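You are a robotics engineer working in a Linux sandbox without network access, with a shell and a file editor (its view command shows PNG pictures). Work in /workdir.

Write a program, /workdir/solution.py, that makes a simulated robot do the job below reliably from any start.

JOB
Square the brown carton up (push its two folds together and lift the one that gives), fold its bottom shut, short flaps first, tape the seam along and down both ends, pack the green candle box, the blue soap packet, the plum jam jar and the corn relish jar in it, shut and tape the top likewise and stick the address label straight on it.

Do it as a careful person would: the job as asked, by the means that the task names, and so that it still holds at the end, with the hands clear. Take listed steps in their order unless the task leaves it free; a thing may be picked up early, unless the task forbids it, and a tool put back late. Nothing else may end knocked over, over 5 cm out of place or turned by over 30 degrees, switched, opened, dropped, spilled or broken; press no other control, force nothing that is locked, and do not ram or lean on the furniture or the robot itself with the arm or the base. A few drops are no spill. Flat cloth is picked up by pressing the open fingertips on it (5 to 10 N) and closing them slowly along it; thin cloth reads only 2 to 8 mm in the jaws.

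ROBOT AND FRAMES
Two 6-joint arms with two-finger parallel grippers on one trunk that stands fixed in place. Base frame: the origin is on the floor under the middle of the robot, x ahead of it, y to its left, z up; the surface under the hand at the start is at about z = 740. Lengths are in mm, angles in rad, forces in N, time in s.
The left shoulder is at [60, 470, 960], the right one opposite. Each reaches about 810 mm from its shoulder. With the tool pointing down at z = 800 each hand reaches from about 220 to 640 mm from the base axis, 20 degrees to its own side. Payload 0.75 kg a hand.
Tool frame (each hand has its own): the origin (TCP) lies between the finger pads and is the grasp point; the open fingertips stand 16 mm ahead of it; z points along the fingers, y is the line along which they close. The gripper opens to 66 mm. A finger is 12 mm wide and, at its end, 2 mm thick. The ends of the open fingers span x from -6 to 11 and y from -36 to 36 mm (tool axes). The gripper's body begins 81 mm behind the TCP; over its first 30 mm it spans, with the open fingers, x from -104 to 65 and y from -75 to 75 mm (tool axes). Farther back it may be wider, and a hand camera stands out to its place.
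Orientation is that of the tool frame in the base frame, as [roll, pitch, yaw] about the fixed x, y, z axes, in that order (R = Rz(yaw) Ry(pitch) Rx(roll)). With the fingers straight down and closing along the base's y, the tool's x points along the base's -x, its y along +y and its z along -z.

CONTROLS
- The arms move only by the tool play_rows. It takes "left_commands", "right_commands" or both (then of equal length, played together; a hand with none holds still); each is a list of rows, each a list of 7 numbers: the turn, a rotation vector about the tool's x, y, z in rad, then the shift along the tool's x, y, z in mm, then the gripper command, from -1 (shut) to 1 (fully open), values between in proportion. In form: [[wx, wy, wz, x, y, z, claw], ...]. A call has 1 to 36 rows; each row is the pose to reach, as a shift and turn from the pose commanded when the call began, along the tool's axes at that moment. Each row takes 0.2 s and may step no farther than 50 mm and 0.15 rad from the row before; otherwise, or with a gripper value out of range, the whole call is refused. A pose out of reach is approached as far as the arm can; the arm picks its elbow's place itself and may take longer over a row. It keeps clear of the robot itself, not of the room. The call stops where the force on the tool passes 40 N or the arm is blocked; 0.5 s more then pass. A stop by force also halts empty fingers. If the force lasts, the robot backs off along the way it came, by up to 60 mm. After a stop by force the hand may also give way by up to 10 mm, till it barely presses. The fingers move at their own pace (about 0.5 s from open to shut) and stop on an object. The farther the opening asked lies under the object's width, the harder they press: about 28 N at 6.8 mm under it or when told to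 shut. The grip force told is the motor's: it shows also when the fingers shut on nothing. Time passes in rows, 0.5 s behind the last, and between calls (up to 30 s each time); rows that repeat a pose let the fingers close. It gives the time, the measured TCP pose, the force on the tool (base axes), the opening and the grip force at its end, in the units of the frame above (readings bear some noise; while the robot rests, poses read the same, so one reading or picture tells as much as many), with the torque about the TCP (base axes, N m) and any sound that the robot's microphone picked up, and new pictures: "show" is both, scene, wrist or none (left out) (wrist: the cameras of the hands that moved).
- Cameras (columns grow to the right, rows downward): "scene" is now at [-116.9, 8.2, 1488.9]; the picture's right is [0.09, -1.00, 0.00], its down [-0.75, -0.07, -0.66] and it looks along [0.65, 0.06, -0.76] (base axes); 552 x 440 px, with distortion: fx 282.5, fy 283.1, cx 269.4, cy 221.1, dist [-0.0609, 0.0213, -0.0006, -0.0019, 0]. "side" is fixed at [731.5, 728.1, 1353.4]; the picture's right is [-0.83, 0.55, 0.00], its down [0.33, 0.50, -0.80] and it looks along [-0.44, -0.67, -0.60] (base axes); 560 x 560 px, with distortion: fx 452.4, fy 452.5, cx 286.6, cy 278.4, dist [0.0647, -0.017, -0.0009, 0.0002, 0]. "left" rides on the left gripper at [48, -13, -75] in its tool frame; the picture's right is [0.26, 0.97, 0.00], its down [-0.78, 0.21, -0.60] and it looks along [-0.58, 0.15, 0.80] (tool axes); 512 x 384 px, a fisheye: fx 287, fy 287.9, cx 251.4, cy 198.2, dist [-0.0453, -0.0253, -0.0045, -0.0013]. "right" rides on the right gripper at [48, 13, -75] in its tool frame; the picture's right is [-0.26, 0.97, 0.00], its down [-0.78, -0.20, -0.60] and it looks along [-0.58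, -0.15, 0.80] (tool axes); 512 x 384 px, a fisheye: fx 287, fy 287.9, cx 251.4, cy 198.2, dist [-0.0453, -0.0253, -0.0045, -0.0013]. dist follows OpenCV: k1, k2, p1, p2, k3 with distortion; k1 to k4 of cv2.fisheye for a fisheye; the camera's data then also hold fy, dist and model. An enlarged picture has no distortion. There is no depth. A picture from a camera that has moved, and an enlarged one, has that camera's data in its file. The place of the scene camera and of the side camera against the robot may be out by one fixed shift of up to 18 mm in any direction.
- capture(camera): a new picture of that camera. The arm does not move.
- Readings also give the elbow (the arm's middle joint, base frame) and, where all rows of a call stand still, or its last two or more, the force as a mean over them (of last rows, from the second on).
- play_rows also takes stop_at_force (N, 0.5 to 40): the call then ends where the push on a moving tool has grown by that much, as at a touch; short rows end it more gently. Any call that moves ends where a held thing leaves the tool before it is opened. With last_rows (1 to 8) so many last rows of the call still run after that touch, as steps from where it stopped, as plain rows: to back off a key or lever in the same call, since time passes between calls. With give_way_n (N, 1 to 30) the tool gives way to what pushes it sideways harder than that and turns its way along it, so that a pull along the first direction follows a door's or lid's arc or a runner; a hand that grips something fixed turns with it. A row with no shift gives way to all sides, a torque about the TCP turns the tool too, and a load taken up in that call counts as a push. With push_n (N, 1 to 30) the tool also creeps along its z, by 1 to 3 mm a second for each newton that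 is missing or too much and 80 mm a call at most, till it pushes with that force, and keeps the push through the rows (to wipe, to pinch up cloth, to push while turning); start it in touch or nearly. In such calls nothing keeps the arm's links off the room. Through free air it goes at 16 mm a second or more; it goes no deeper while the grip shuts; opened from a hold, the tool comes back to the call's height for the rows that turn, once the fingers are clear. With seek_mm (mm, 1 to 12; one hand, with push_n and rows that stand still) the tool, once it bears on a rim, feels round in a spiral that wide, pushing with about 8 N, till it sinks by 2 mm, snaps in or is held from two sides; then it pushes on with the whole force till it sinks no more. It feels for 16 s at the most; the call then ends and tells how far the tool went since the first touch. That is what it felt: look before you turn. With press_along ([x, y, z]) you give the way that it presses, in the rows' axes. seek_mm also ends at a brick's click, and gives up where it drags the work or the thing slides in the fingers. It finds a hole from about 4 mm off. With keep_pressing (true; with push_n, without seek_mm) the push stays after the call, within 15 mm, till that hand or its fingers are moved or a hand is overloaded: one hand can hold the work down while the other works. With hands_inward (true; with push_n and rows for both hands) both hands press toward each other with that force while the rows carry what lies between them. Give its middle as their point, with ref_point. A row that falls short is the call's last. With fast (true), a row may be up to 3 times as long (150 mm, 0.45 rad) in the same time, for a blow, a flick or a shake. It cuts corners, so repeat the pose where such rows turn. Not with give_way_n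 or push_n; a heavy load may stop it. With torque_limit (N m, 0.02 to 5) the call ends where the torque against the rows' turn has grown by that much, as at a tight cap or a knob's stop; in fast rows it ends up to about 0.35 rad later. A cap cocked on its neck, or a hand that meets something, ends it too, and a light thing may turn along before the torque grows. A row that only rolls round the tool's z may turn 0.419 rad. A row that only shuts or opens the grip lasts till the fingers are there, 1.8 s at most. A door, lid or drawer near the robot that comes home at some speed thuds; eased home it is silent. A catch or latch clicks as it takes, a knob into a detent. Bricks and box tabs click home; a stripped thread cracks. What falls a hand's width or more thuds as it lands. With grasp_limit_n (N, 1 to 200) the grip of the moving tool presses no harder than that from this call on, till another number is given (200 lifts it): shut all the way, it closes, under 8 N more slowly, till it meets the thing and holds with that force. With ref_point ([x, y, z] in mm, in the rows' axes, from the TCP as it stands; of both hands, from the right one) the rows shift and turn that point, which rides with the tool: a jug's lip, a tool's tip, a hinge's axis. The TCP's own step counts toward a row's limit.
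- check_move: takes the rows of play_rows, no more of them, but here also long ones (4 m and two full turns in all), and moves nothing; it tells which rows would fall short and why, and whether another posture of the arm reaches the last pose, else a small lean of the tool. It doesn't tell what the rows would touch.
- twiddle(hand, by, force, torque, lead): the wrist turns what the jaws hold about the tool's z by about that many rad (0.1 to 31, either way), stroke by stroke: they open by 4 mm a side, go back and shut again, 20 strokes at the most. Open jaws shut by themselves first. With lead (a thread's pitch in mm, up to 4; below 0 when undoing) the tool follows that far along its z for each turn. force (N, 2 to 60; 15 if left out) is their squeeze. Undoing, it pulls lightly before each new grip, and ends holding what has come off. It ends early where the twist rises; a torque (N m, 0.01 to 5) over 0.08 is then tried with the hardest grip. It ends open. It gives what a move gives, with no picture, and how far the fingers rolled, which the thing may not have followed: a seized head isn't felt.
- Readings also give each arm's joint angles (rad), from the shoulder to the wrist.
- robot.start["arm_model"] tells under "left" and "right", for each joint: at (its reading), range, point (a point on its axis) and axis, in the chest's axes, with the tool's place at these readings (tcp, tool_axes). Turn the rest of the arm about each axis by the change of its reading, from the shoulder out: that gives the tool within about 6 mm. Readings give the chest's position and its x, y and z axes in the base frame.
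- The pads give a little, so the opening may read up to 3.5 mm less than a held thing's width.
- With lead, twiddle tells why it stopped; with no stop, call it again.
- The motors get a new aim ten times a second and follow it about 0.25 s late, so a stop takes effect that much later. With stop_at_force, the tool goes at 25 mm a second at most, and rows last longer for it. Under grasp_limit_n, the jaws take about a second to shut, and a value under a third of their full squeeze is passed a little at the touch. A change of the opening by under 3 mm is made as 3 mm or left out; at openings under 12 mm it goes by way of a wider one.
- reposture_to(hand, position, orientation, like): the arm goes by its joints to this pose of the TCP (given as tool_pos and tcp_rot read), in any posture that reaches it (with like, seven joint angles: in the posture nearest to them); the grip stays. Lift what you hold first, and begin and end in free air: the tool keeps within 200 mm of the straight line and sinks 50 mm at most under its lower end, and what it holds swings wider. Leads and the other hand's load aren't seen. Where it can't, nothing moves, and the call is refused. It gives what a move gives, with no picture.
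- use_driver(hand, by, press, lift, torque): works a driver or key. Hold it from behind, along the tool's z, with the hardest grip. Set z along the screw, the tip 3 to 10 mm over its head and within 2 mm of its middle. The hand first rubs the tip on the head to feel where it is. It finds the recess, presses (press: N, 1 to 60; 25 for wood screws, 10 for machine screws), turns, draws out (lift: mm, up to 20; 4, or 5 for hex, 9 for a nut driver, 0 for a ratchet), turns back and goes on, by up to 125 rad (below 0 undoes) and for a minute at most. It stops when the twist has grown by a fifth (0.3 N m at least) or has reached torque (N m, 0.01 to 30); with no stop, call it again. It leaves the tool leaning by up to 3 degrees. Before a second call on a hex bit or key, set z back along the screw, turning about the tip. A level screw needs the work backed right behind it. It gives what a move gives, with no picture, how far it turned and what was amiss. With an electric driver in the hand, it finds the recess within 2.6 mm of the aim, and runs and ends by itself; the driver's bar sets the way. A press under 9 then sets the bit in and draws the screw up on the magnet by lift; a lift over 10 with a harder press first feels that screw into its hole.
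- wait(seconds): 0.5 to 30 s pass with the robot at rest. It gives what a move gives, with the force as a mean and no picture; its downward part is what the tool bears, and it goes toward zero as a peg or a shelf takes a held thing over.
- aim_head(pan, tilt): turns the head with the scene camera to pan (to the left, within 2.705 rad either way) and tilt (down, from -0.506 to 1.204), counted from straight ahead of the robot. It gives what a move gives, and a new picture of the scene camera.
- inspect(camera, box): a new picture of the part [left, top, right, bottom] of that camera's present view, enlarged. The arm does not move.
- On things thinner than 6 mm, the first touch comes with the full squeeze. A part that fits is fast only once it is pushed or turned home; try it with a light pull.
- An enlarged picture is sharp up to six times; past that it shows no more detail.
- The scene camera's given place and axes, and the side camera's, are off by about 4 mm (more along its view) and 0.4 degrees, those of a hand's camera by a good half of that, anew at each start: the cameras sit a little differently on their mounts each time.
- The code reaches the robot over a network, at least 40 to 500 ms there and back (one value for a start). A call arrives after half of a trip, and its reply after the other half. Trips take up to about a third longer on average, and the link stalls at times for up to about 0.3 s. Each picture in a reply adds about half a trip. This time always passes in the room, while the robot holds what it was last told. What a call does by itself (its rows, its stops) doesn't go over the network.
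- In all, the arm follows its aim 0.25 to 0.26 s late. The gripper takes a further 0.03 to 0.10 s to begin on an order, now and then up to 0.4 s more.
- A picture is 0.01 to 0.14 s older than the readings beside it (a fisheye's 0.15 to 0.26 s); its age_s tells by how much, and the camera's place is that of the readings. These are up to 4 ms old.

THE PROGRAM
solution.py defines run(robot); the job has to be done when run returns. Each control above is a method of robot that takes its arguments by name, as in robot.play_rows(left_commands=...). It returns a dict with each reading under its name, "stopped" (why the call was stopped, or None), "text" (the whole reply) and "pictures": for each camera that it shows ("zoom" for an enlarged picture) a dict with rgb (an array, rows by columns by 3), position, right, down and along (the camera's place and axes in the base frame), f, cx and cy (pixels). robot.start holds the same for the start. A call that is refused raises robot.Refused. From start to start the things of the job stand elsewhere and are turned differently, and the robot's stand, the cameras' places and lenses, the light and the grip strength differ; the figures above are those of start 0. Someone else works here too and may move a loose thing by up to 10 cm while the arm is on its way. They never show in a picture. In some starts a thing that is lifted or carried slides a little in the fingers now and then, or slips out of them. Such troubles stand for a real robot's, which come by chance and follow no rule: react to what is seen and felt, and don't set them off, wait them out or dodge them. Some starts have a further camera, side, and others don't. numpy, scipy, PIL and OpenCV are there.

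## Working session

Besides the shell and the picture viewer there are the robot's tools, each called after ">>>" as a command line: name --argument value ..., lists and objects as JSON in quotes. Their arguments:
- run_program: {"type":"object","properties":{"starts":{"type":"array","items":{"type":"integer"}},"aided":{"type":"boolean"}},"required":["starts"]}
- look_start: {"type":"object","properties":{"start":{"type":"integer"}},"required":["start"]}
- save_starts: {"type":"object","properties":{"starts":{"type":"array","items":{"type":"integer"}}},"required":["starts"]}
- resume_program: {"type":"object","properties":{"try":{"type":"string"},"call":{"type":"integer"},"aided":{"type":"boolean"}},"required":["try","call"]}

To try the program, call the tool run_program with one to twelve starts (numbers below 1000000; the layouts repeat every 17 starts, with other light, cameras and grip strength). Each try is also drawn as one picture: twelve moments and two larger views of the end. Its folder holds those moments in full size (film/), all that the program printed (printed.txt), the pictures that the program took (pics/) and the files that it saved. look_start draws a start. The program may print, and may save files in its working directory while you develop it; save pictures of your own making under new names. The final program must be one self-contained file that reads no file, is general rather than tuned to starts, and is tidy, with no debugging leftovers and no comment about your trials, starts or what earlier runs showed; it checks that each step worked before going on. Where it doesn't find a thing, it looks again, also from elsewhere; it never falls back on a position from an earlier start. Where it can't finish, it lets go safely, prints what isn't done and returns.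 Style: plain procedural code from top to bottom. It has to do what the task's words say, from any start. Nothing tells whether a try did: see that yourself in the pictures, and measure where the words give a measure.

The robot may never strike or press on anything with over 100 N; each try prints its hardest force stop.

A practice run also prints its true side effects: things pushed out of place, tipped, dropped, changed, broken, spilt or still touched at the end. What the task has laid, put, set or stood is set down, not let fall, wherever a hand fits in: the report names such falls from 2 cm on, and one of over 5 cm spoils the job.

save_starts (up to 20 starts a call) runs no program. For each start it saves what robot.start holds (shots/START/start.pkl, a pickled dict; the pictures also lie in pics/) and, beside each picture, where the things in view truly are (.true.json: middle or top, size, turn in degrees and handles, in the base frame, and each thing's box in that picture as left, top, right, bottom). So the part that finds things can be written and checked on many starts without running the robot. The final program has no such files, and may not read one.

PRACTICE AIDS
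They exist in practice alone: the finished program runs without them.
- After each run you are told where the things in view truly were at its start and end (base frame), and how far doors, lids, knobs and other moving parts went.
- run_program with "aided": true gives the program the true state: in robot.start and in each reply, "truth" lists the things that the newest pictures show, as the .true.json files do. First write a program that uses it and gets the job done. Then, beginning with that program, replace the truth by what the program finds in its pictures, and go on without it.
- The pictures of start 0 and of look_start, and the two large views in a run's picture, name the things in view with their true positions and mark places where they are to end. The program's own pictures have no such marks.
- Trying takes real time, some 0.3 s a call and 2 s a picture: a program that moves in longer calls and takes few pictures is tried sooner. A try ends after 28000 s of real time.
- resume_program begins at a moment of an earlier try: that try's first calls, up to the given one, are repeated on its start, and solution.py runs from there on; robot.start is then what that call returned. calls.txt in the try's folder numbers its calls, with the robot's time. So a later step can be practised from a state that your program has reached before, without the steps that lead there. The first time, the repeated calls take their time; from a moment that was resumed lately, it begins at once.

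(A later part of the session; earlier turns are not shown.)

```bash
cd /workdir && ls
```

```text
dry.py
e1.py
e2.py
e3.py
e4.py
e5.py
e6.py
e7.py
e8.py
job.py
kin.py
lib0.py
lib1.py
lib2.py
mk.py
pics
runs
shots
solution.py
start0
tmp
vis.py
```

```bash
cd /workdir && cat lib2.py
```

```text
import numpy as np, cv2, time, pickle, base64
from scipy.spatial.transform import Rotation as Rot
np.set_printoptions(precision=1,suppress=True,linewidth=160)
HANDS=('left','right')
SIDE={'left':1.0,'right':-1.0}
X,Y,Z=np.eye(3)
LIMITS=np.array([[-3.0,3.0],[-1.78,1.19],[0.07,3.07],[-3.0,3.0],[-1.80,2.16],[-3.0,3.0]])
UPPER=np.hypot(59.55,300.0); CRANK=np.arctan2(59.55,300.0)
S={}; ARM={}; W={}
class Trouble(Exception): pass
def unit(v):
    v=np.asarray(v,float); return v/np.linalg.norm(v)
def turn(axis,deg): return Rot.from_rotvec(unit(axis)*np.radians(deg)).as_matrix()
def rpy(r): return Rot.from_euler('xyz',r).as_matrix()
def axes(z,y):
    z=unit(z); y=np.asarray(y,float); y=unit(y-z*(y@z)); return np.column_stack([np.cross(y,z),y,z])
def axes_x(z,x): return axes(z,np.cross(z,x))
def Rz(a): c,s=np.cos(a),np.sin(a); return np.array([[c,-s,0],[s,c,0],[0,0,1.]])
def Ry(a): c,s=np.cos(a),np.sin(a); return np.array([[c,0,s],[0,1.,0],[-s,0,c]])
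def sind(a): return np.sin(np.radians(a))
def cosd(a): return np.cos(np.radians(a))
def shoulder(h): return np.array([60.0,470.0*SIDE[h],960.0])
def fk(h,q):
    s=-SIDE[h]; A=Rz(s*q[0]); F=A@Ry(q[1]+q[2]); R=F@Rz(s*q[3])@Ry(q[4])@Rz(s*q[5])
    return shoulder(h)+A@Ry(q[1])@[59.55,0,300.0]+300.0*F[:,2]+199.7*R[:,2],R
def ik_all(h,p,R):
    s=-SIDE[h]; w=p-199.7*R[:,2]-shoulder(h); d=np.linalg.norm(w)
    if d>UPPER+299.0 or d<60: return []
    az=np.arctan2(w[1],w[0]); pitch=np.arctan2(np.hypot(w[0],w[1]),w[2])
    a=np.arccos((UPPER**2+d*d-300.0**2)/(2*UPPER*d)); b=np.arccos((300.0**2+d*d-UPPER**2)/(600.0*d))
    q1=pitch-a-CRANK; q2=pitch+b-q1
    W=(Rz(az)@Ry(q1+q2)).T@R; out=[]
    for sg in (1,-1):
        q4=sg*np.arccos(np.clip(W[2,2],-1,1))
        out.append(np.array([s*az,q1,q2,s*np.arctan2(sg*W[1,2],sg*W[0,2]),q4,s*np.arctan2(sg*W[2,1],-sg*W[2,0])]))
    return out
def margin(q): return min((q-LIMITS[:,0]).min(),(LIMITS[:,1]-q).min())
def ik(h,p,R,near):
    c=[q for q in ik_all(h,np.asarray(p,float),R) if margin(q)>0]
    return min(c,key=lambda q:np.abs(q-near).sum()) if c else None
def joints(h): return np.delete(np.array(S['r'][h+'_joint angles'],float),2)
def pose(h): return np.array(S['r'][h+'_tool_pos'],float),rpy(S['r'][h+'_tcp_rot'])
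def force(h): return np.array(S['r'][h+'_contact_force'],float)
def gap(h): return S['r'][h+'_finger_gap']
def angle(A,B): return np.linalg.norm(Rot.from_matrix(A.T@B).as_rotvec())
def aim(h): return ARM[h]['aim']
def play_of(q):
    r=UPPER*np.sin(q[1]+CRANK)+300*np.sin(q[1]+q[2])
    return np.array([4,11+0.021*r,9.5,4,6,4])/1000, np.array([0,0.07*(r-235),0,0,3,0])/1000
def adopt(h):
    """The commanded pose is the measured one."""
    a=ARM[h]; p,R=pose(h); a['cmd']=(p,R); a['aim']=[p,R,a['aim'][2]]
    q=ik(h,p,R,joints(h)); q=joints(h) if q is None else q
    w,sag=play_of(q); a['q']=q; a['target']=q+a['bias']; a['slack']=np.clip((sag-a['bias'])/w,-1,1)
def init(robot,anchor=False):
    S['robot']=robot; S['r']=robot.start
    for h in HANDS:
        ARM[h]={'aim':[None,None,1.0 if gap(h)>60 else -1.0],'bias':np.zeros(6)}
        adopt(h)
    if 'SAVED' in globals():
        a,w=pickle.loads(base64.b64decode(SAVED)); ARM.update(a); W.update(w)
    keep()
def keep():
    with open('state.pkl','ab') as f: pickle.dump((S['r']['time'],pickle.dumps((ARM,W))),f)
def reanchor(h):
    p,R=pose(h)
    S['r']=S['robot'].reposture_to(hand=h,position=[float(v) for v in p],orientation=[float(v) for v in S['r'][h+'_tcp_rot']],like=S['r'][h+'_joint angles'])
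    adopt(h)
    if not any('measured one' in l for l in extra(S['r'])): ARM[h]['cmd']=(p,R)
def extra(r):
    return [l for l in r['text'].split('\n') if not l.startswith(('time','left_','right_','chest','head pan','left joints','right joints','stops so far'))]
def show(tag='',hands=HANDS):
    r=S['r']
    for h in hands:
        p,R=pose(h)
        print(f"{tag} {h[0]} t={r['time']} p={p} e={p-aim(h)[0]} ae={np.degrees(angle(R,aim(h)[1])):.1f} F={force(h)} gap={gap(h)}/{r[h+'_finger_force']}")
    if extra(r): print('    ',[l[:110] for l in extra(r)[:1]])
def blend(a,b,t):
    return [a[0]+(b[0]-a[0])*t,a[1]@Rot.from_rotvec(Rot.from_matrix(a[1].T@b[1]).as_rotvec()*t).as_matrix(),b[2]]
def divide(seqs,step,ang):
    n=len(next(iter(seqs.values()))); out={h:[] for h in seqs}
    for i in range(1,n):
        m=int(max(1,*[np.ceil(max(np.linalg.norm(s[i][0]-s[i-1][0])/step,angle(s[i][1],s[i-1][1])/ang)-1e-6) for s in seqs.values()]))
        for h,s in seqs.items(): out[h]+=[blend(s[i-1],s[i],(j+1)/m) for j in range(m)]
    return out
def play(keys,step=25.0,ang=0.11,**kw):
    """keys: {hand: [(p,R,grip), ...]}; None keeps the last value."""
    full={}
    for h in keys:
        seq=[aim(h)]
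        for k in keys[h]:
            k=list(k)+[None]*(3-len(k))
            seq.append([seq[-1][i] if k[i] is None else (np.asarray(k[i],float) if i<2 else k[i]) for i in range(3)])
        full[h]=seq
    n=max(len(s) for s in full.values())
    for h in full: full[h]+=[full[h][-1]]*(n-len(full[h]))
    want=divide(full,step,ang); cmds={}; new={}
    for h in want:
        a=dict(ARM[h]); cmds[h]=[[*a['cmd'],a['aim'][2]]]
        for p,R,g in want[h]:
            q=ik(h,p,R,a['q'])
            if q is None or np.abs(q-a['q']).max()>0.7: raise Trouble(f'{h} hand cannot reach {p} z={R[:,2].round(2).tolist()} from {a["q"].round(2).tolist()} {None if q is None else q.round(2).tolist()}')
            t=q+a['bias']; a['slack']=np.clip(a['slack']+(t-a['target'])/0.001,-1,1); a['target']=t; a['q']=q
            w,sag=play_of(q); cmds[h].append([*fk(h,t+w*a['slack']-sag),g])
        a['aim']=want[h][-1]; new[h]=a
    path=divide(cmds,49.0,0.148)
    N=len(next(iter(path.values()))); size=int(np.ceil(N/np.ceil(N/36)))
    pic=kw.pop('show',None)
    for h in new: ARM[h]=new[h]
    for i in range(0,N,size):
        args=dict(kw)
        if pic and i+size>=N: args['show']=pic
        for h in path:
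            p0,R0=ARM[h]['cmd']
            args[h+'_commands']=[[float(v) for v in (*Rot.from_matrix(R0.T@R).as_rotvec(),*(R0.T@(p-p0)),g)] for p,R,g in path[h][i:i+size]]
        r=S['r']=S['robot'].play_rows(**args)
        for h in path:
            ARM[h]['cmd']=tuple(path[h][i:i+size][-1][:2])
            if r['stopped'] and "row's line" in r['stopped']:
                k=i+int(r['stopped'].split('row ')[1].split()[0].strip(':'))-1
                a,b=(path[h][k-1] if k else cmds[h][0]),path[h][k]
                d=b[0]-a[0]; t=(pose(h)[0]-a[0])@d/max(d@d,1e-6)
                slack=ARM[h]['slack']; adopt(h); ARM[h]['cmd']=(a[0]+t*d,blend(a,b,np.clip(t,0,1))[1])
            elif r['stopped'] or 'push_n' in kw or 'give_way_n' in kw or h+' hand out of reach' in r['text']: adopt(h)
        if r['stopped'] or 'out of reach' in r['text']: print('!!',r['time'],[l[:260] for l in extra(r)[:2]])
        if r['stopped'] and 'held thing' in r['stopped'] and not ARM['left'].get('holds') and not ARM['right'].get('holds'):
            k=(i+int(r['stopped'].split('row ')[1].split()[0].strip(':'))-1)*len(want[h])//N
            return play({h:want[h][k:] for h in want},step,ang,**kw)
        if r['stopped'] or 'out of reach' in r['text']: break
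    keep()
    return r
def go(h,p=None,R=None,g=None,**kw): return play({h:[(p,R,g)]},**kw)
def settle(hands,tol=1.2,n=3):
    for _ in range(n):
        todo=[h for h in hands if np.linalg.norm(pose(h)[0]-aim(h)[0])>tol or angle(pose(h)[1],aim(h)[1])>0.02]
        if not todo: return
        for h in todo:
            q=ik(h,*pose(h),joints(h)); q=joints(h) if q is None else q
            e=ARM[h]['q']-q; e[np.abs(e)<0.0015]=0
            ARM[h]['bias']=np.clip(ARM[h]['bias']+0.8*e,-0.04,0.04)
        play({h:[(None,)] for h in todo})
def joint_keys(h,p,R,g=None,near=None):
    q0=ARM[h]['q']; q1=ik(h,p,R,q0 if near is None else near)
    if q1 is None: raise Trouble(f'no ik {h} {p} {R}')
    n=int(np.ceil(np.abs(q1-q0).max()/0.08))+1
    return [(*fk(h,q0+(q1-q0)*(i+1)/n),g) for i in range(n)]
def swing(h,p,R,g=None,near=None,**kw):
    kw.setdefault('step',45); kw.setdefault('ang',0.14)
    return play({h:joint_keys(h,p,R,g,near)},**kw)
def proj(pic,P):
    d=np.asarray(P,float)-pic['position']; x,y,z=d@pic['right'],d@pic['down'],d@pic['along']
    if pic.get('model')=='fisheye':
        r=np.hypot(x,y); t=np.arctan2(r,z); k=pic['dist']; td=t*(1+k[0]*t**2+k[1]*t**4+k[2]*t**6+k[3]*t**8)
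        return np.array([pic['cx']+pic['f']*td*x/r,pic['cy']+pic['fy']*td*y/r])
    return np.array([pic['cx']+pic['f']*x/z,pic['cy']+pic.get('fy',pic['f'])*y/z])
def zoom(cam,P,w,pic=None):
    pic=pic or S['robot'].start['pictures'].get(cam) or S['robot'].capture(camera=cam)['pictures'][cam]
    u=proj(pic,P); H,W=pic['rgb'].shape[:2]; k=H/W
    return S['robot'].inspect(camera=cam,box=[int(max(0,u[0]-w)),int(max(0,u[1]-w*k)),int(min(W-1,u[0]+w)),int(min(H-1,u[1]+w*k))])
def truth(r): return {t['name']:t for t in r.get('truth',[])}
def carton_truth(r,tag=''):
    T=truth(r); s=''
    for n,t in sorted(T.items()):
        if n=='brown carton': s=f"c={t['centre']} yaw={t['yaw']} tilt={t['tilt']} z={t['foot_top_z']} "+s
        elif n.startswith('brown carton') and 'now' in t: s+=' '+''.join(w[0] for w in n.split()[2:])+f"={t['now']:.0f}"
    print(tag,'TRUTH',s)
def tip(P,R): return P-16*R[:,2]
def lag(h,d): return (aim(h)[0]-pose(h)[0])@d
def feel(hands,d,reach,step=3.0,limit=2.5):
    """Step along d till each hand trails its aim by limit more than at first."""
    base={h:lag(h,d) for h in hands}; todo=list(hands); out={}
    for i in range(int(reach/step)):
        play({h:[(aim(h)[0]+step*d,)] for h in todo})
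        for h in list(todo):

            if lag(h,d)-base[h]>limit: todo.remove(h); out[h]=pose(h)
        if not todo: return out
    raise Trouble('nothing felt')
def edge(P,R): return P-R@[11,0,16]
def thing(r,name,tag=''):
    t=truth(r).get(name)
    print(tag,name,None if t is None else {k:t[k] for k in ('centre','yaw','tilt','foot_top_z','handles') if k in t})
    return t
ROLLER=np.array([141,-50.5,0.]); GRIP=np.array([-50,-17,-4.]); RT=np.diag([-1.,1,-1])
_c=np.array([[cosd(a),sind(a),0] for a in range(0,360,10)])
HULL=np.vstack([ROLLER+12*_c+[0,0,z] for z in (-28,26)]+[[32,8,z]+54*_c for z in (-24,24)]+[[[-35,-35,-29],[-35,10,-29]]])
def gunR(psi,th,rho): return turn(Z,psi)@turn(Y,th)@turn(X,rho)
def gun_key(P,G,g=None): return (P+G@(GRIP-ROLLER),G@RT,g)
def on_nose(P,G,dz=0):
    P=P.copy(); P[2]=740+dz-((HULL-ROLLER)@G.T)[:,2].min(); return gun_key(P,G)
def gun_truth(r,tag=''):
    t=truth(r).get('red tape gun')
    if t is None: print(tag,'no gun'); return
    p,R=pose('left'); G=R@RT
    print(tag,'gun in hand: centre',G.T@(np.array(t['centre'])-p)+GRIP,'handle',G.T@(np.array(t['handles'][0])-p)+GRIP-[-93.3,-17.2,0],t['tilt'],t['foot_top_z'],'gap',gap('left'),'Tq',(G.T@S['r']['left_wrist_torque']).round(2).tolist())
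TIP=np.array([5,0,16.])
def at(P,R,g=None): return (P-R@TIP,R,g)
def leaning(d,deg,flip=1):
    """Fingers down, their tips leaning toward d by deg; the camera's side faces d (flip=-1: away)."""
    return axes_x(-Z*cosd(deg)+d*sind(deg),flip*(d*cosd(deg)+Z*sind(deg)))
def swing2(goals,**kw):
    q0={h:ARM[h]['q'] for h in goals}; q1={}
    for h,k in goals.items():
        q1[h]=ik(h,k[0],k[1],k[3] if len(k)>3 else q0[h])
        if q1[h] is None: raise Trouble(f'no ik {h} {k[0]} {k[1]}')
    n=int(np.ceil(max(np.abs(q1[h]-q0[h]).max() for h in goals)/0.08))+1
    kw.setdefault('step',45); kw.setdefault('ang',0.14)
    return play({h:[(*fk(h,q0[h]+(q1[h]-q0[h])*(i+1)/n),goals[h][2]) for i in range(n)] for h in goals},**kw)
def look(P,w=150,tag='',cam='side'):
    r=zoom(cam,P,w,W.get(cam)); carton_truth(r,tag)
    T=truth(r); print('     ',{n[13:]:t['centre'] for n,t in T.items() if n.endswith('wall')})
    return r
def both(seq,**kw): return play({h:[k[h] for k in seq] for h in seq[0]},**kw)
def finger(P,R,w,side): return (P-R@[2,side*(w/2+1),16],R,w/33-1)
def vee(T1,T2,x,z):
    """Fingertips at T1 and T2, tool x as given, pointing roughly along z; returns the key."""
    y=unit(T2-T1); y=y*np.sign(np.cross(x,y)@z); R=axes(np.cross(x,y),y); return ((T1+T2)/2-R@[2,0,16],R,min(1,np.linalg.norm(T2-T1)/33-1))
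def parts(r): return {n[13:]:np.array(t['centre']) for n,t in truth(r).items() if n.startswith('brown carton')}
def look(P,w=150,tag='',cam='side'):
    r=zoom(cam,P,w,W.get(cam)); carton_truth(r,tag); W['truth']=list({**{t['name']:t for t in W.get('truth',[])},**truth(r)}.values()); keep(); return r
def hand_balls(w):
    B=[]
    for s in (1,-1):
        for x,y,z,r in ((-3,2,13,3),(8,2,13,3),(-5,4,0,6),(9,4,0,6),(-10,7,-20,8),(11,7,-20,8),(-17,13,-42,10),(13,13,-42,10),(0,12,-62,16)): B.append((x,s*(w/2+y),z,r))
        B+=[(x,s*y,-87,14) for x in (-10,10) for y in (12,37,62)]
    return np.array(B+[(49,0,-75,16),(-45,0,-110,15),(-76,0,-103,25),(-100,0,-103,25),(0,0,-122,33),(0,0,-160,33),(0,0,-200,33)],float)
def arm_balls(h,Q,w):
    """Centres (n,m,3) and radii (m) of the balls that stand for an arm in the postures Q."""
    Q=np.atleast_2d(Q); s=-SIDE[h]
    A=Rot.from_euler('ZY',np.c_[s*Q[:,0],Q[:,1]]); F=Rot.from_euler('ZY',np.c_[s*Q[:,0],Q[:,1]+Q[:,2]])
    R=(F*Rot.from_euler('ZYZ',np.c_[s*Q[:,3],Q[:,4],s*Q[:,5]])).as_matrix()
    elbow=shoulder(h)+A.apply([59.55,0,300]); wrist=elbow+F.apply([0,0,300]); H=hand_balls(w)
    if ARM[h].get('load') is not None: H=np.vstack([H,ARM[h]['load']])
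    P=wrist[:,None]+np.einsum('nij,mj->nmi',R,H[:,:3]+[0,0,199.7])
    t=np.arange(1,7)[None,:,None]/6
    return np.concatenate([P,wrist[:,None]*(1-t)+elbow[:,None]*t,elbow[:,None]*(1-t[:,:3])+shoulder(h)*t[:,:3]],1),np.r_[H[:,3],[40,40,28,28,30,40],[35]*3]
def block(c,size,R=np.eye(3)): return (np.asarray(c,float),np.asarray(size,float)/2,R)
ROOM={'table':block([500,0,640],[2000,3000,200]),'plate':block([-20,0,790],[400,1400,130])}
def width(h): return 33*(1+aim(h)[2])
def clearance(h,Q,w,skip=(),why=False):
    P,r=arm_balls(h,Q,w); out={}
    for n,(c,half,R) in {**ROOM,**W.get('things',{})}.items():
        if n.startswith(tuple(skip)): continue
        d=np.abs((P-c)@R)-half; out[n]=(np.linalg.norm(np.maximum(d,0),axis=2)+np.minimum(d.max(2),0)-r).min(1)
    o=HANDS[h=='left']
    if 'arm' not in skip:
        P2,r2=arm_balls(o,ARM[o]['q'],width(o)); out['arm']=(np.linalg.norm(P[:,:,None]-P2,axis=3)-r[:,None]-r2).min((1,2))-10
    if why: return {n:round(v.min()) for n,v in out.items() if v.min()<25}
    return np.min(list(out.values()),0)
def trace(h,keys,q):
    """The postures along keys from the posture q on, or None where the arm can't follow."""
    out=[q]
    for k in divide({h:[list(k) for k in keys]},30,0.12)[h] if len(keys)>1 else []:
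        q=ik(h,k[0],k[1],out[-1])
        if q is None or np.abs(q-out[-1]).max()>0.6: return None
        out.append(q)
    return np.array(out)
def posture(h,keys):
    """The posture at the first key from which the arm follows all keys best."""
    found=[Q for Q in (trace(h,keys,q) for q in ik_all(h,*keys[0][:2]) if margin(q)>0) if Q is not None]
    if not found: return None
    return max(found,key=lambda Q:min(0.15,min(margin(q) for q in Q))-0.005*np.abs(Q[0]-ARM[h]['q']).sum())
def travel(h,keys,again=2,**kw):
    """Go round the things to the first of keys."""
    Q=ARM[h].get('next')
    if Q is None or np.linalg.norm(fk(h,Q[0])[0]-keys[0][0])>0.5: Q=posture(h,keys)
    if Q is None: raise Trouble(f'the {h} hand cannot reach {keys[0][0]}')
    ARM[h]['bias']=np.zeros(6); q0,q1=ARM[h]['q'],Q[0]; g=keys[0][2]; w=max(width(h),33*(1+g)); rng=np.random.default_rng(0)
    c0,c1=clearance(h,[q0,q1],w); best=None
    def line(a,b): return np.linspace(a,b,int(np.abs(b-a).max()/0.07)+2)[1:]
    for i in range(400):
        vias=[]
        for t in ([],[0.5],[0.1,0.9])[min(i,1+i%2)]:
            v=q0+(q1-q0)*t+rng.normal(0,min(0.5,0.1+i/300),6)*[0.7,0.6,0.7,1,1,1]-[0,0.15,0,0,0,0]
            vias.append(np.clip(v,LIMITS[:,0]+0.1,LIMITS[:,1]-0.1))
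        nodes=[q0]+vias+[q1]; path=np.vstack([line(a,b) for a,b in zip(nodes,nodes[1:])])
        need=np.minimum(25,np.minimum(c0-2+60*np.abs(path-q0).max(1),c1-2+60*np.abs(path-q1).max(1)))
        short=max(0,(need-clearance(h,path,w)).max()); cost=len(path)+20*short+8*np.abs(np.diff(path[:,3]))[np.abs(path[1:,4])<0.2].sum()
        if best is None or cost<best[0]: best=(cost,short,path)
        if best[1]==0 and (i==0 or i>40): break
    if best[1]>15: raise Trouble(f'no free way for the {h} hand: {clearance(h,best[2],w,why=True)} {c0:.0f} {c1:.0f}')
    r=play({h:[(*fk(h,q),g) for q in best[2]]},step=48,ang=0.14,**kw)
    if np.abs(joints(h)-q1).max()>0.3 and not r['stopped']:
        print('travel again',joints(h).round(2).tolist(),q1.round(2).tolist()); adopt(h)
        if again: return travel(h,keys,again-1,**kw)
    return r
def set_things(T):
    th=W.setdefault('things',{})
    for n in ('green candle box','blue soap packet','plum jam jar','corn relish jar','red tape gun'):
        if n in T: th[n]=block(T[n]['centre'],T[n]['size'],turn(Z,T[n]['yaw']))
    if 'address label' in T:
        t=T['address label']; R=turn(Z,t['yaw']); th['feeder']=block(np.array(t['centre'])+R@[0,14,-37],[120,142,78],R)
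def tube(r=None,tag=''):
    """Standing tube from the truth: centre, long direction u, end wall direction d, angle."""
    T=truth(look(W.get('C',np.array([380,-30,873.])),200,tag)); t=T['brown carton']; y=np.radians(t['yaw']); u=-np.array([np.cos(y),np.sin(y),0]); n=np.cross(u,Z)
    lw=[abs(k-T['brown carton '+w+' wall']['now']) for w,k in (('left',0),('right',0),('back',180)) if 'brown carton '+w+' wall' in T][0]; d=-u*cosd(lw)+n*sind(lw); C=np.array(t['centre'])+85*d; W['C']=C
    return C,u,d,lw
def flap(C,out,half,zh,r,f,R,along=0):
    P=C+out*half+Z*zh+r*(-out*sind(f)+Z*cosd(f))+2*(out*cosd(f)+Z*sind(f))+along*np.cross(Z,out)
    return (P-R@[2,0,16],R,-1)
def box_block(C,u,size=(244,174,271)): W['things']['carton']=block(C,size,np.column_stack([u,np.cross(Z,u),Z]))
def heading(yaw): return turn(Z,-yaw)@Y
def choose(h,options,skip=('carton',),tell=True):
    """The list of keys that the arm follows with most room to spare."""
    best=None
    for i,keys in enumerate(options):
        for q in ik_all(h,*keys[0][:2]):
            Q=trace(h,keys,q) if margin(q)>0 else None
            if Q is None: continue
            m=min(margin(q) for q in Q); c=clearance(h,Q,33*(1+max(k[2] for k in keys)),skip+('arm',)).min()
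            score=min(m,0.2)*50+min(np.abs(Q[:,4]).min(),0.35)*30+min(c,15)-0.25*np.abs(Q[0]-ARM[h]['q']).sum()-0.02*i
            if best is None or score>best[0]: best=(score,keys,Q,i,m,c)
    if best is None: raise Trouble(f'the {h} hand cannot reach {options[0][0][0]}')
    if tell: print(h,'option',best[3],'margin %.2f clear %.0f q4 %.2f'%(best[4],best[5],np.abs(best[2][:,4]).min()))
    ARM[h]['next']=best[2]; return best[1]
def put(P,R,w,side=0): return (P-R@[2,side*(w/2+1),16],R,w/33-1)
def approach(make,hands=HANDS):
    for attempt in range(3):
        C,u,d,lw=tube(); box_block(C,u,(244+174*abs(cosd(lw)),174*sind(lw),271)); set_things({t['name']:t for t in W['truth']})
        K={h:choose(h,make(h,C,u,lw)) for h in hands}
        for h in hands: travel(h,K[h])
        if np.linalg.norm(tube()[0]-C)<6: settle(hands); return K
        print('MOVED')
    raise Trouble('moved')
```

```bash
cd /workdir && cat e8.py && cat mk.py dry.py job.py
```

```text
def pinch(F,u,up,w,lean,sg):
    n=np.cross(Z,u); return put(F+Z*(112+up),axes(-Z*cosd(lean)-u*sind(lean),sg*n),w)
def push(F,u,lw,inward,high,lean,sg,w=52,l=50):
    d=-u*cosd(lw)+np.cross(u,Z)*sind(lw); o=np.cross(d,Z); P=F-122*u+l*d+o*(2-inward)+Z*(49+high)
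    return put(P,leaning(-o,lean,sg),w)
def frame():
    C,u,d,lw=tube(); box_block(C,u); W['O']=C+Z*51; W['O'][2]=927; W['B']=np.column_stack([u,np.cross(Z,u),Z])
def pt(a,b,c): return W['O']+W['B']@[a,b,c]
def slant(end,lean,roll,sg):
    u,n,_=W['B'].T
    return axes(-(Z*cosd(roll)+n*sind(roll))*cosd(lean)-end*u*sind(lean),sg*(n*cosd(roll)-Z*sind(roll)))
def longf(side,a,r,f): return pt(a,side*(86-r*sind(f)+2*cosd(f)),r*cosd(f)+2*sind(f))
def stage_a():
    play({h:[(aim(h)[0]-aim(h)[1][:,2]*50,)] for h in HANDS},step=10)
    U=heading(37); D=np.array([362,-12,876.]); G=D+87*np.cross(Z,U)
    def make(h,C,u,lw):
        F=C-87*(-u*cosd(lw)+np.cross(u,Z)*sind(lw))
        if h=='left': return [[pinch(F+40*u,u,60,66,l,sg),pinch(F+40*u,u,0,66,l,sg),pinch(F+40*u,u,0,0,l,sg),pinch(F+40*u,u,0,0,l,sg),pinch(G+40*U,U,-2,0,l,sg)] for l in (10,0,20) for sg in (1,-1)]
        return [[push(F,u,lw-8,-25,36,l,sg),push(F,u,lw,0,36,l,sg)]+[push(F,u,90,r*sind(f)+e,r*cosd(f),l,sg,w,ll) for f,r,w,e,ll in ((0,36,52,3,50),(15,42,52,6,50),(30,50,52,8,54),(45,55,46,8,68),(60,55,40,4,84))] for l in (50,55) for sg in (-1,)]
    K=approach(make,['left'])
    play({'left':K['left'][1:]},step=12); show('pinched',['left'])
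    K=approach(make,['right'])
    play({'right':K['right'][1:]},step=6); show('near'); tube()
    play({'left':[(aim('left')[0],None,1),(aim('left')[0]+Z*60,None,1)]})
def short(end,r,f,lean,w,b=0,out=0): return put(pt(end*(120+out-r*sind(f)+2*cosd(f)),b,-4+r*cosd(f)+2*sind(f)),slant(end,lean,0,-end),w)
def stage_s():
    frame()
    k=choose('left',[[short(1,64,0,l,40,out=22)]+[short(1,r,f,l,40) for f,r in ((0,64),(20,64),(40,60),(60,55),(115,46))] for l in (40,35,45)]); travel('left',k); settle(['left'])
    play({'left':k[1:5]},step=7); show('far'); tube()
    both([{'left':short(1,r,f,42,w),'right':short(-1,r,f,50,w)} for f,r,w in ((75,52,30),(90,50,15),(105,48,0),(122,48,0))],step=7); show('both'); tube()
    both([{'left':short(1,48,80,42,0),'right':short(-1,46,104,50,0)},{'left':short(1,60,30,42,0,out=10),'right':short(-1,46,104,50,0)}],step=12)
def stage_b():
    frame()
    def keys(lean,sg):
        K=[put(pt(90,-45,66),slant(1,lean,32,sg),66,sg)]
        K+=[put(pt(a,b,c),slant(1,lean,30,sg),66,sg) for a,b,c in ((86,-62,60),(82,-64,25),(80,-70,-10))]
        K+=[put(pt(80,-76,-10),slant(1,lean,ro,sg),w,sg) for w,ro in ((58,31),(50,33),(42,35),(34,39),(26,43))]
        K+=[put(pt(82,b,c),slant(1,lean,ro,sg),w,sg) for b,c,w,ro in ((-75,-3,19,48),(-71,5,12,53),(-66,13,5,57),(-65,14,0,58),(-65,14,0,58))]
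        return K
    k=keys(45,-1); play({'left':k[:2]},step=14); settle(['left'])
    for a,b in ((2,4),(4,9),(9,14)):
        play({'left':k[a:b]},step=6); settle(['left'],n=1); show(f'{b}'); tube()
def stage_c():
    go('right',aim('right')[0]-aim('right')[1][:,2]*70,step=12); frame()
    def keys(lean,roll,sg):
        R=slant(-1,lean,roll,sg)
        return [put(longf(-1,-30,62,50)+Z*35,R,0)]+[put(longf(-1,-30,62,f),R,0) for f in (50,56,75,90)]+[put(longf(-1,-30,62,90)-Z*14,R,0)]
    k=choose('right',[keys(l,ro,sg) for l in (45,50) for ro in (-15,0) for sg in (-1,1)]); travel('right',k); settle(['right'])
    play({'right':k[1:3]},step=7); show('took'); tube()
    go('left',aim('left')[0],None,-0.7); go('left',aim('left')[0]+W['B'][:,0]*60+Z*10,step=10); tube()
    play({'right':k[3:]},step=7); show('down'); tube()
def run(robot):
    init(robot); stage_a(); stage_s(); stage_b(); stage_c()
import sys,pickle,base64,glob
src=open('lib2.py').read()+open(sys.argv[1]).read()
if len(sys.argv)>2:
    d=glob.glob(f'runs/{int(sys.argv[2]):03d}_*')[0]; t=[float(l.split()[1]) for l in open(d+'/calls.txt') if l.split()[0]==sys.argv[3]][0]
    f=open(d+'/state.pkl','rb'); best=None
    while True:
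        try: s=pickle.load(f)
        except EOFError: break
        if s[0]<=t+0.06: best=s
    print(d,'state of',best[0],'for',t); src+=f"\nSAVED={base64.b64encode(best[1])!r}\n"
open('solution.py','w').write(src)
"""Kinematics-only stand-in for the robot: python3 dry.py START [file]"""
import sys,pickle,json,glob,runpy,copy,numpy as np
from scipy.spatial.transform import Rotation as Rot
import lib2 as K
class Fake:
    class Refused(Exception): pass
    def __init__(s,n):
        s.start=pickle.load(open(f'shots/{n}/start.pkl','rb')); T={}
        for f in glob.glob(f'shots/{n}/pics/*.true.json'):
            for t in json.load(open(f))['things']: T[t['name']]=t
        s.start['truth']=list(T.values()); s.r=dict(s.start); s.calls=0; s.log=[]
        s.cmd={h:(np.array(s.r[h+'_tool_pos']),K.rpy(s.r[h+'_tcp_rot'])) for h in K.HANDS}
        s.q={h:np.delete(np.array(s.r[h+'_joint angles']),2) for h in K.HANDS}
        s.slack={h:np.zeros(6) for h in K.HANDS}; s.qc={h:s.q[h].copy() for h in K.HANDS}
    def out(s,dt=0.1):
        s.calls+=1; s.r=dict(s.r); s.r['time']=round(s.r['time']+dt,1); s.r['stopped']=None; s.r['text']=''; return s.r
    def play_rows(s,**kw):
        r=s.out(0)
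        for h in K.HANDS:
            rows=kw.get(h+'_commands')
            if not rows: continue
            assert len(rows)<=36
            p0,R0=s.cmd[h]
            for row in rows:
                p=p0+R0@row[3:6]; R=R0@Rot.from_rotvec(row[:3]).as_matrix()
                q=K.ik(h,p,R,s.qc[h])
                if q is None: print('DRY: out of reach',h,p); continue
                if np.abs(q-s.qc[h]).max()>0.5: print('DRY: jump',h,p,(q-s.qc[h]).round(2).tolist())
                s.qc[h]=q; w,sag=K.play_of(q); s.q[h]=np.clip(s.q[h],q+sag-w,q+sag+w); s.log.append((h,s.q[h].copy()))
            s.cmd[h]=(p,R); pm,Rm=K.fk(h,s.q[h])
            if pm[2]<757: pm[2]=757
            r[h+'_tool_pos']=pm.tolist(); r[h+'_tcp_rot']=Rot.from_matrix(Rm).as_euler('xyz').tolist()
            r[h+'_joint angles']=np.insert(s.q[h],2,0).tolist(); r[h+'_finger_gap']=max(33*(1+rows[-1][6]),0); n=len(rows)
        r['time']=round(r['time']+0.2*n+0.6,1)
        return r
    def wait(s,seconds): return s.out(seconds)
    def capture(s,camera): return s.out()
    def inspect(s,camera,box):
        r=s.out(); r['pictures']=dict(r['pictures'],zoom=r['pictures'][camera]); return r
    def aim_head(s,pan,tilt): return s.out()
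if __name__=='__main__':
    import base64,os
    R=Fake(int(sys.argv[1])); M=runpy.run_path(sys.argv[2] if len(sys.argv)>2 else 'solution.py')
    if 'SAVED' in M:
        a,w=pickle.loads(base64.b64decode(M['SAVED']))
        if 'truth' in w: R.start['truth']=R.r['truth']=w['truth']
        for h in K.HANDS:
            R.cmd[h]=a[h]['cmd']; R.q[h]=a[h]['q'].copy(); R.qc[h]=a[h]['q'].copy(); p,Rm=K.fk(h,R.q[h])
            for r in (R.start,R.r): r[h+'_tool_pos']=p.tolist(); r[h+'_tcp_rot']=Rot.from_matrix(Rm).as_euler('xyz').tolist(); r[h+'_joint angles']=np.insert(R.q[h],2,0).tolist()
    try: M['run'](R)
    finally:
        if os.path.exists('state.pkl'): os.remove('state.pkl')
    print('DRY done',R.calls,'calls',R.r['time'],'s')
def square():
    c,u=W['c'],W['u']; a=np.cross(u,Z)
    L=c+121*u-15*a; Rr=c-291*u-15*a; L[2]=Rr[2]=740
    RL=leaning(-u,22); RR=leaning(u,22)
    play({'left':[(edge(L+10*u+Z*150,RL),RL,-1),(edge(L+10*u+Z*10,RL),)],'right':[(edge(Rr-10*u+Z*150,RR),RR,-1),(edge(Rr-10*u+Z*10,RR),)]},step=35)
    settle(HANDS)
    f=feel(HANDS,-Z,30)
    for h,P in (('left',L),('right',Rr)):
        p,R=f[h]; P[2]=(p+R@[11,0,16])[2]
    play({'left':[(edge(L+10*u-Z*.5,RL),RL)],'right':[(edge(Rr-10*u+Z*5.5,RR),RR)]})
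    d=14
    play({'left':[(edge(L-d*u-Z*.5,RL),RL)],'right':[(edge(Rr+d*u+Z*5.5,RR),RR)]},step=5); show(f'd={d}')
    def keys(t):
        s=170*(1-cosd(t)); k=np.clip((t-55)/45,0,1)
        RL=leaning(-u,22+17*k); dd=d-4*min(1,t/45)
        return (edge(L-(dd+0.5*s)*u+Z*(-0.5+2.7*k+1.5*min(1,t/30)),RL),RL),(edge(Rr+(dd+0.5*s)*u+Z*(170*sind(t)-0.4),RR),RR)
    K=[keys(t) for t in np.linspace(2,96,25)[1:]]
    play({'left':[k[0] for k in K],'right':[k[1] for k in K]},step=14); show('arc')
    W['c']=c-95*u; look(W['c']+Z*50)
    play({'left':[(aim('left')[0]+u*20+Z*10,),(aim('left')[0]+u*25+Z*100,)],'right':[(aim('right')[0]-u*50+Z*10,),(aim('right')[0]-u*130+Z*20,)]},step=14)
    T=truth(look(W['c']+Z*50)); W['c']=np.array(T['brown carton']['centre'])
    yaw=np.radians(T['brown carton']['yaw']); W['u']=-np.array([np.cos(yaw),np.sin(yaw),0]); W['angle']=T['brown carton left wall']['now']
def clamp_keys(C,u,half,tilt,roll,flip=1):
    out={}
    for h in HANDS:
        s=SIDE[h]; R=turn(u,roll)@leaning(-s*u,90-tilt,-flip); out[h]=at(C+s*half*u,R,1)
    return out
def both(seq,**kw): return play({h:[k[h] for k in seq] for h in HANDS},**kw)
def stand_up():
    u=W['u']; C=W['c']-85*cosd(W['angle'])*u; C[2]=825
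    swing2(clamp_keys(C+Z*60,u,160,30,0)); both([clamp_keys(C,u,135,30,0)]); settle(HANDS); show('beside')
    both([clamp_keys(C,u,108,30,0)],step=6); show('clamp'); look(C)
    both([clamp_keys(C+Z*60,u,108,20,0),clamp_keys(C+Z*110,u,108,0,0)],step=12); show('lifted'); look(C+Z*100)
    both([clamp_keys(C+Z*110,u,108,0,r) for r in (30,60,90)],step=12); show('rolled'); look(C+Z*100)
    C[2]=875; both([clamp_keys(C,u,108,0,90)],step=8); show('down'); look(C)
    both([clamp_keys(C,u,135,0,90),clamp_keys(C+Z*80,u,160,0,90)],step=15); look(C)
    W['C']=C
```

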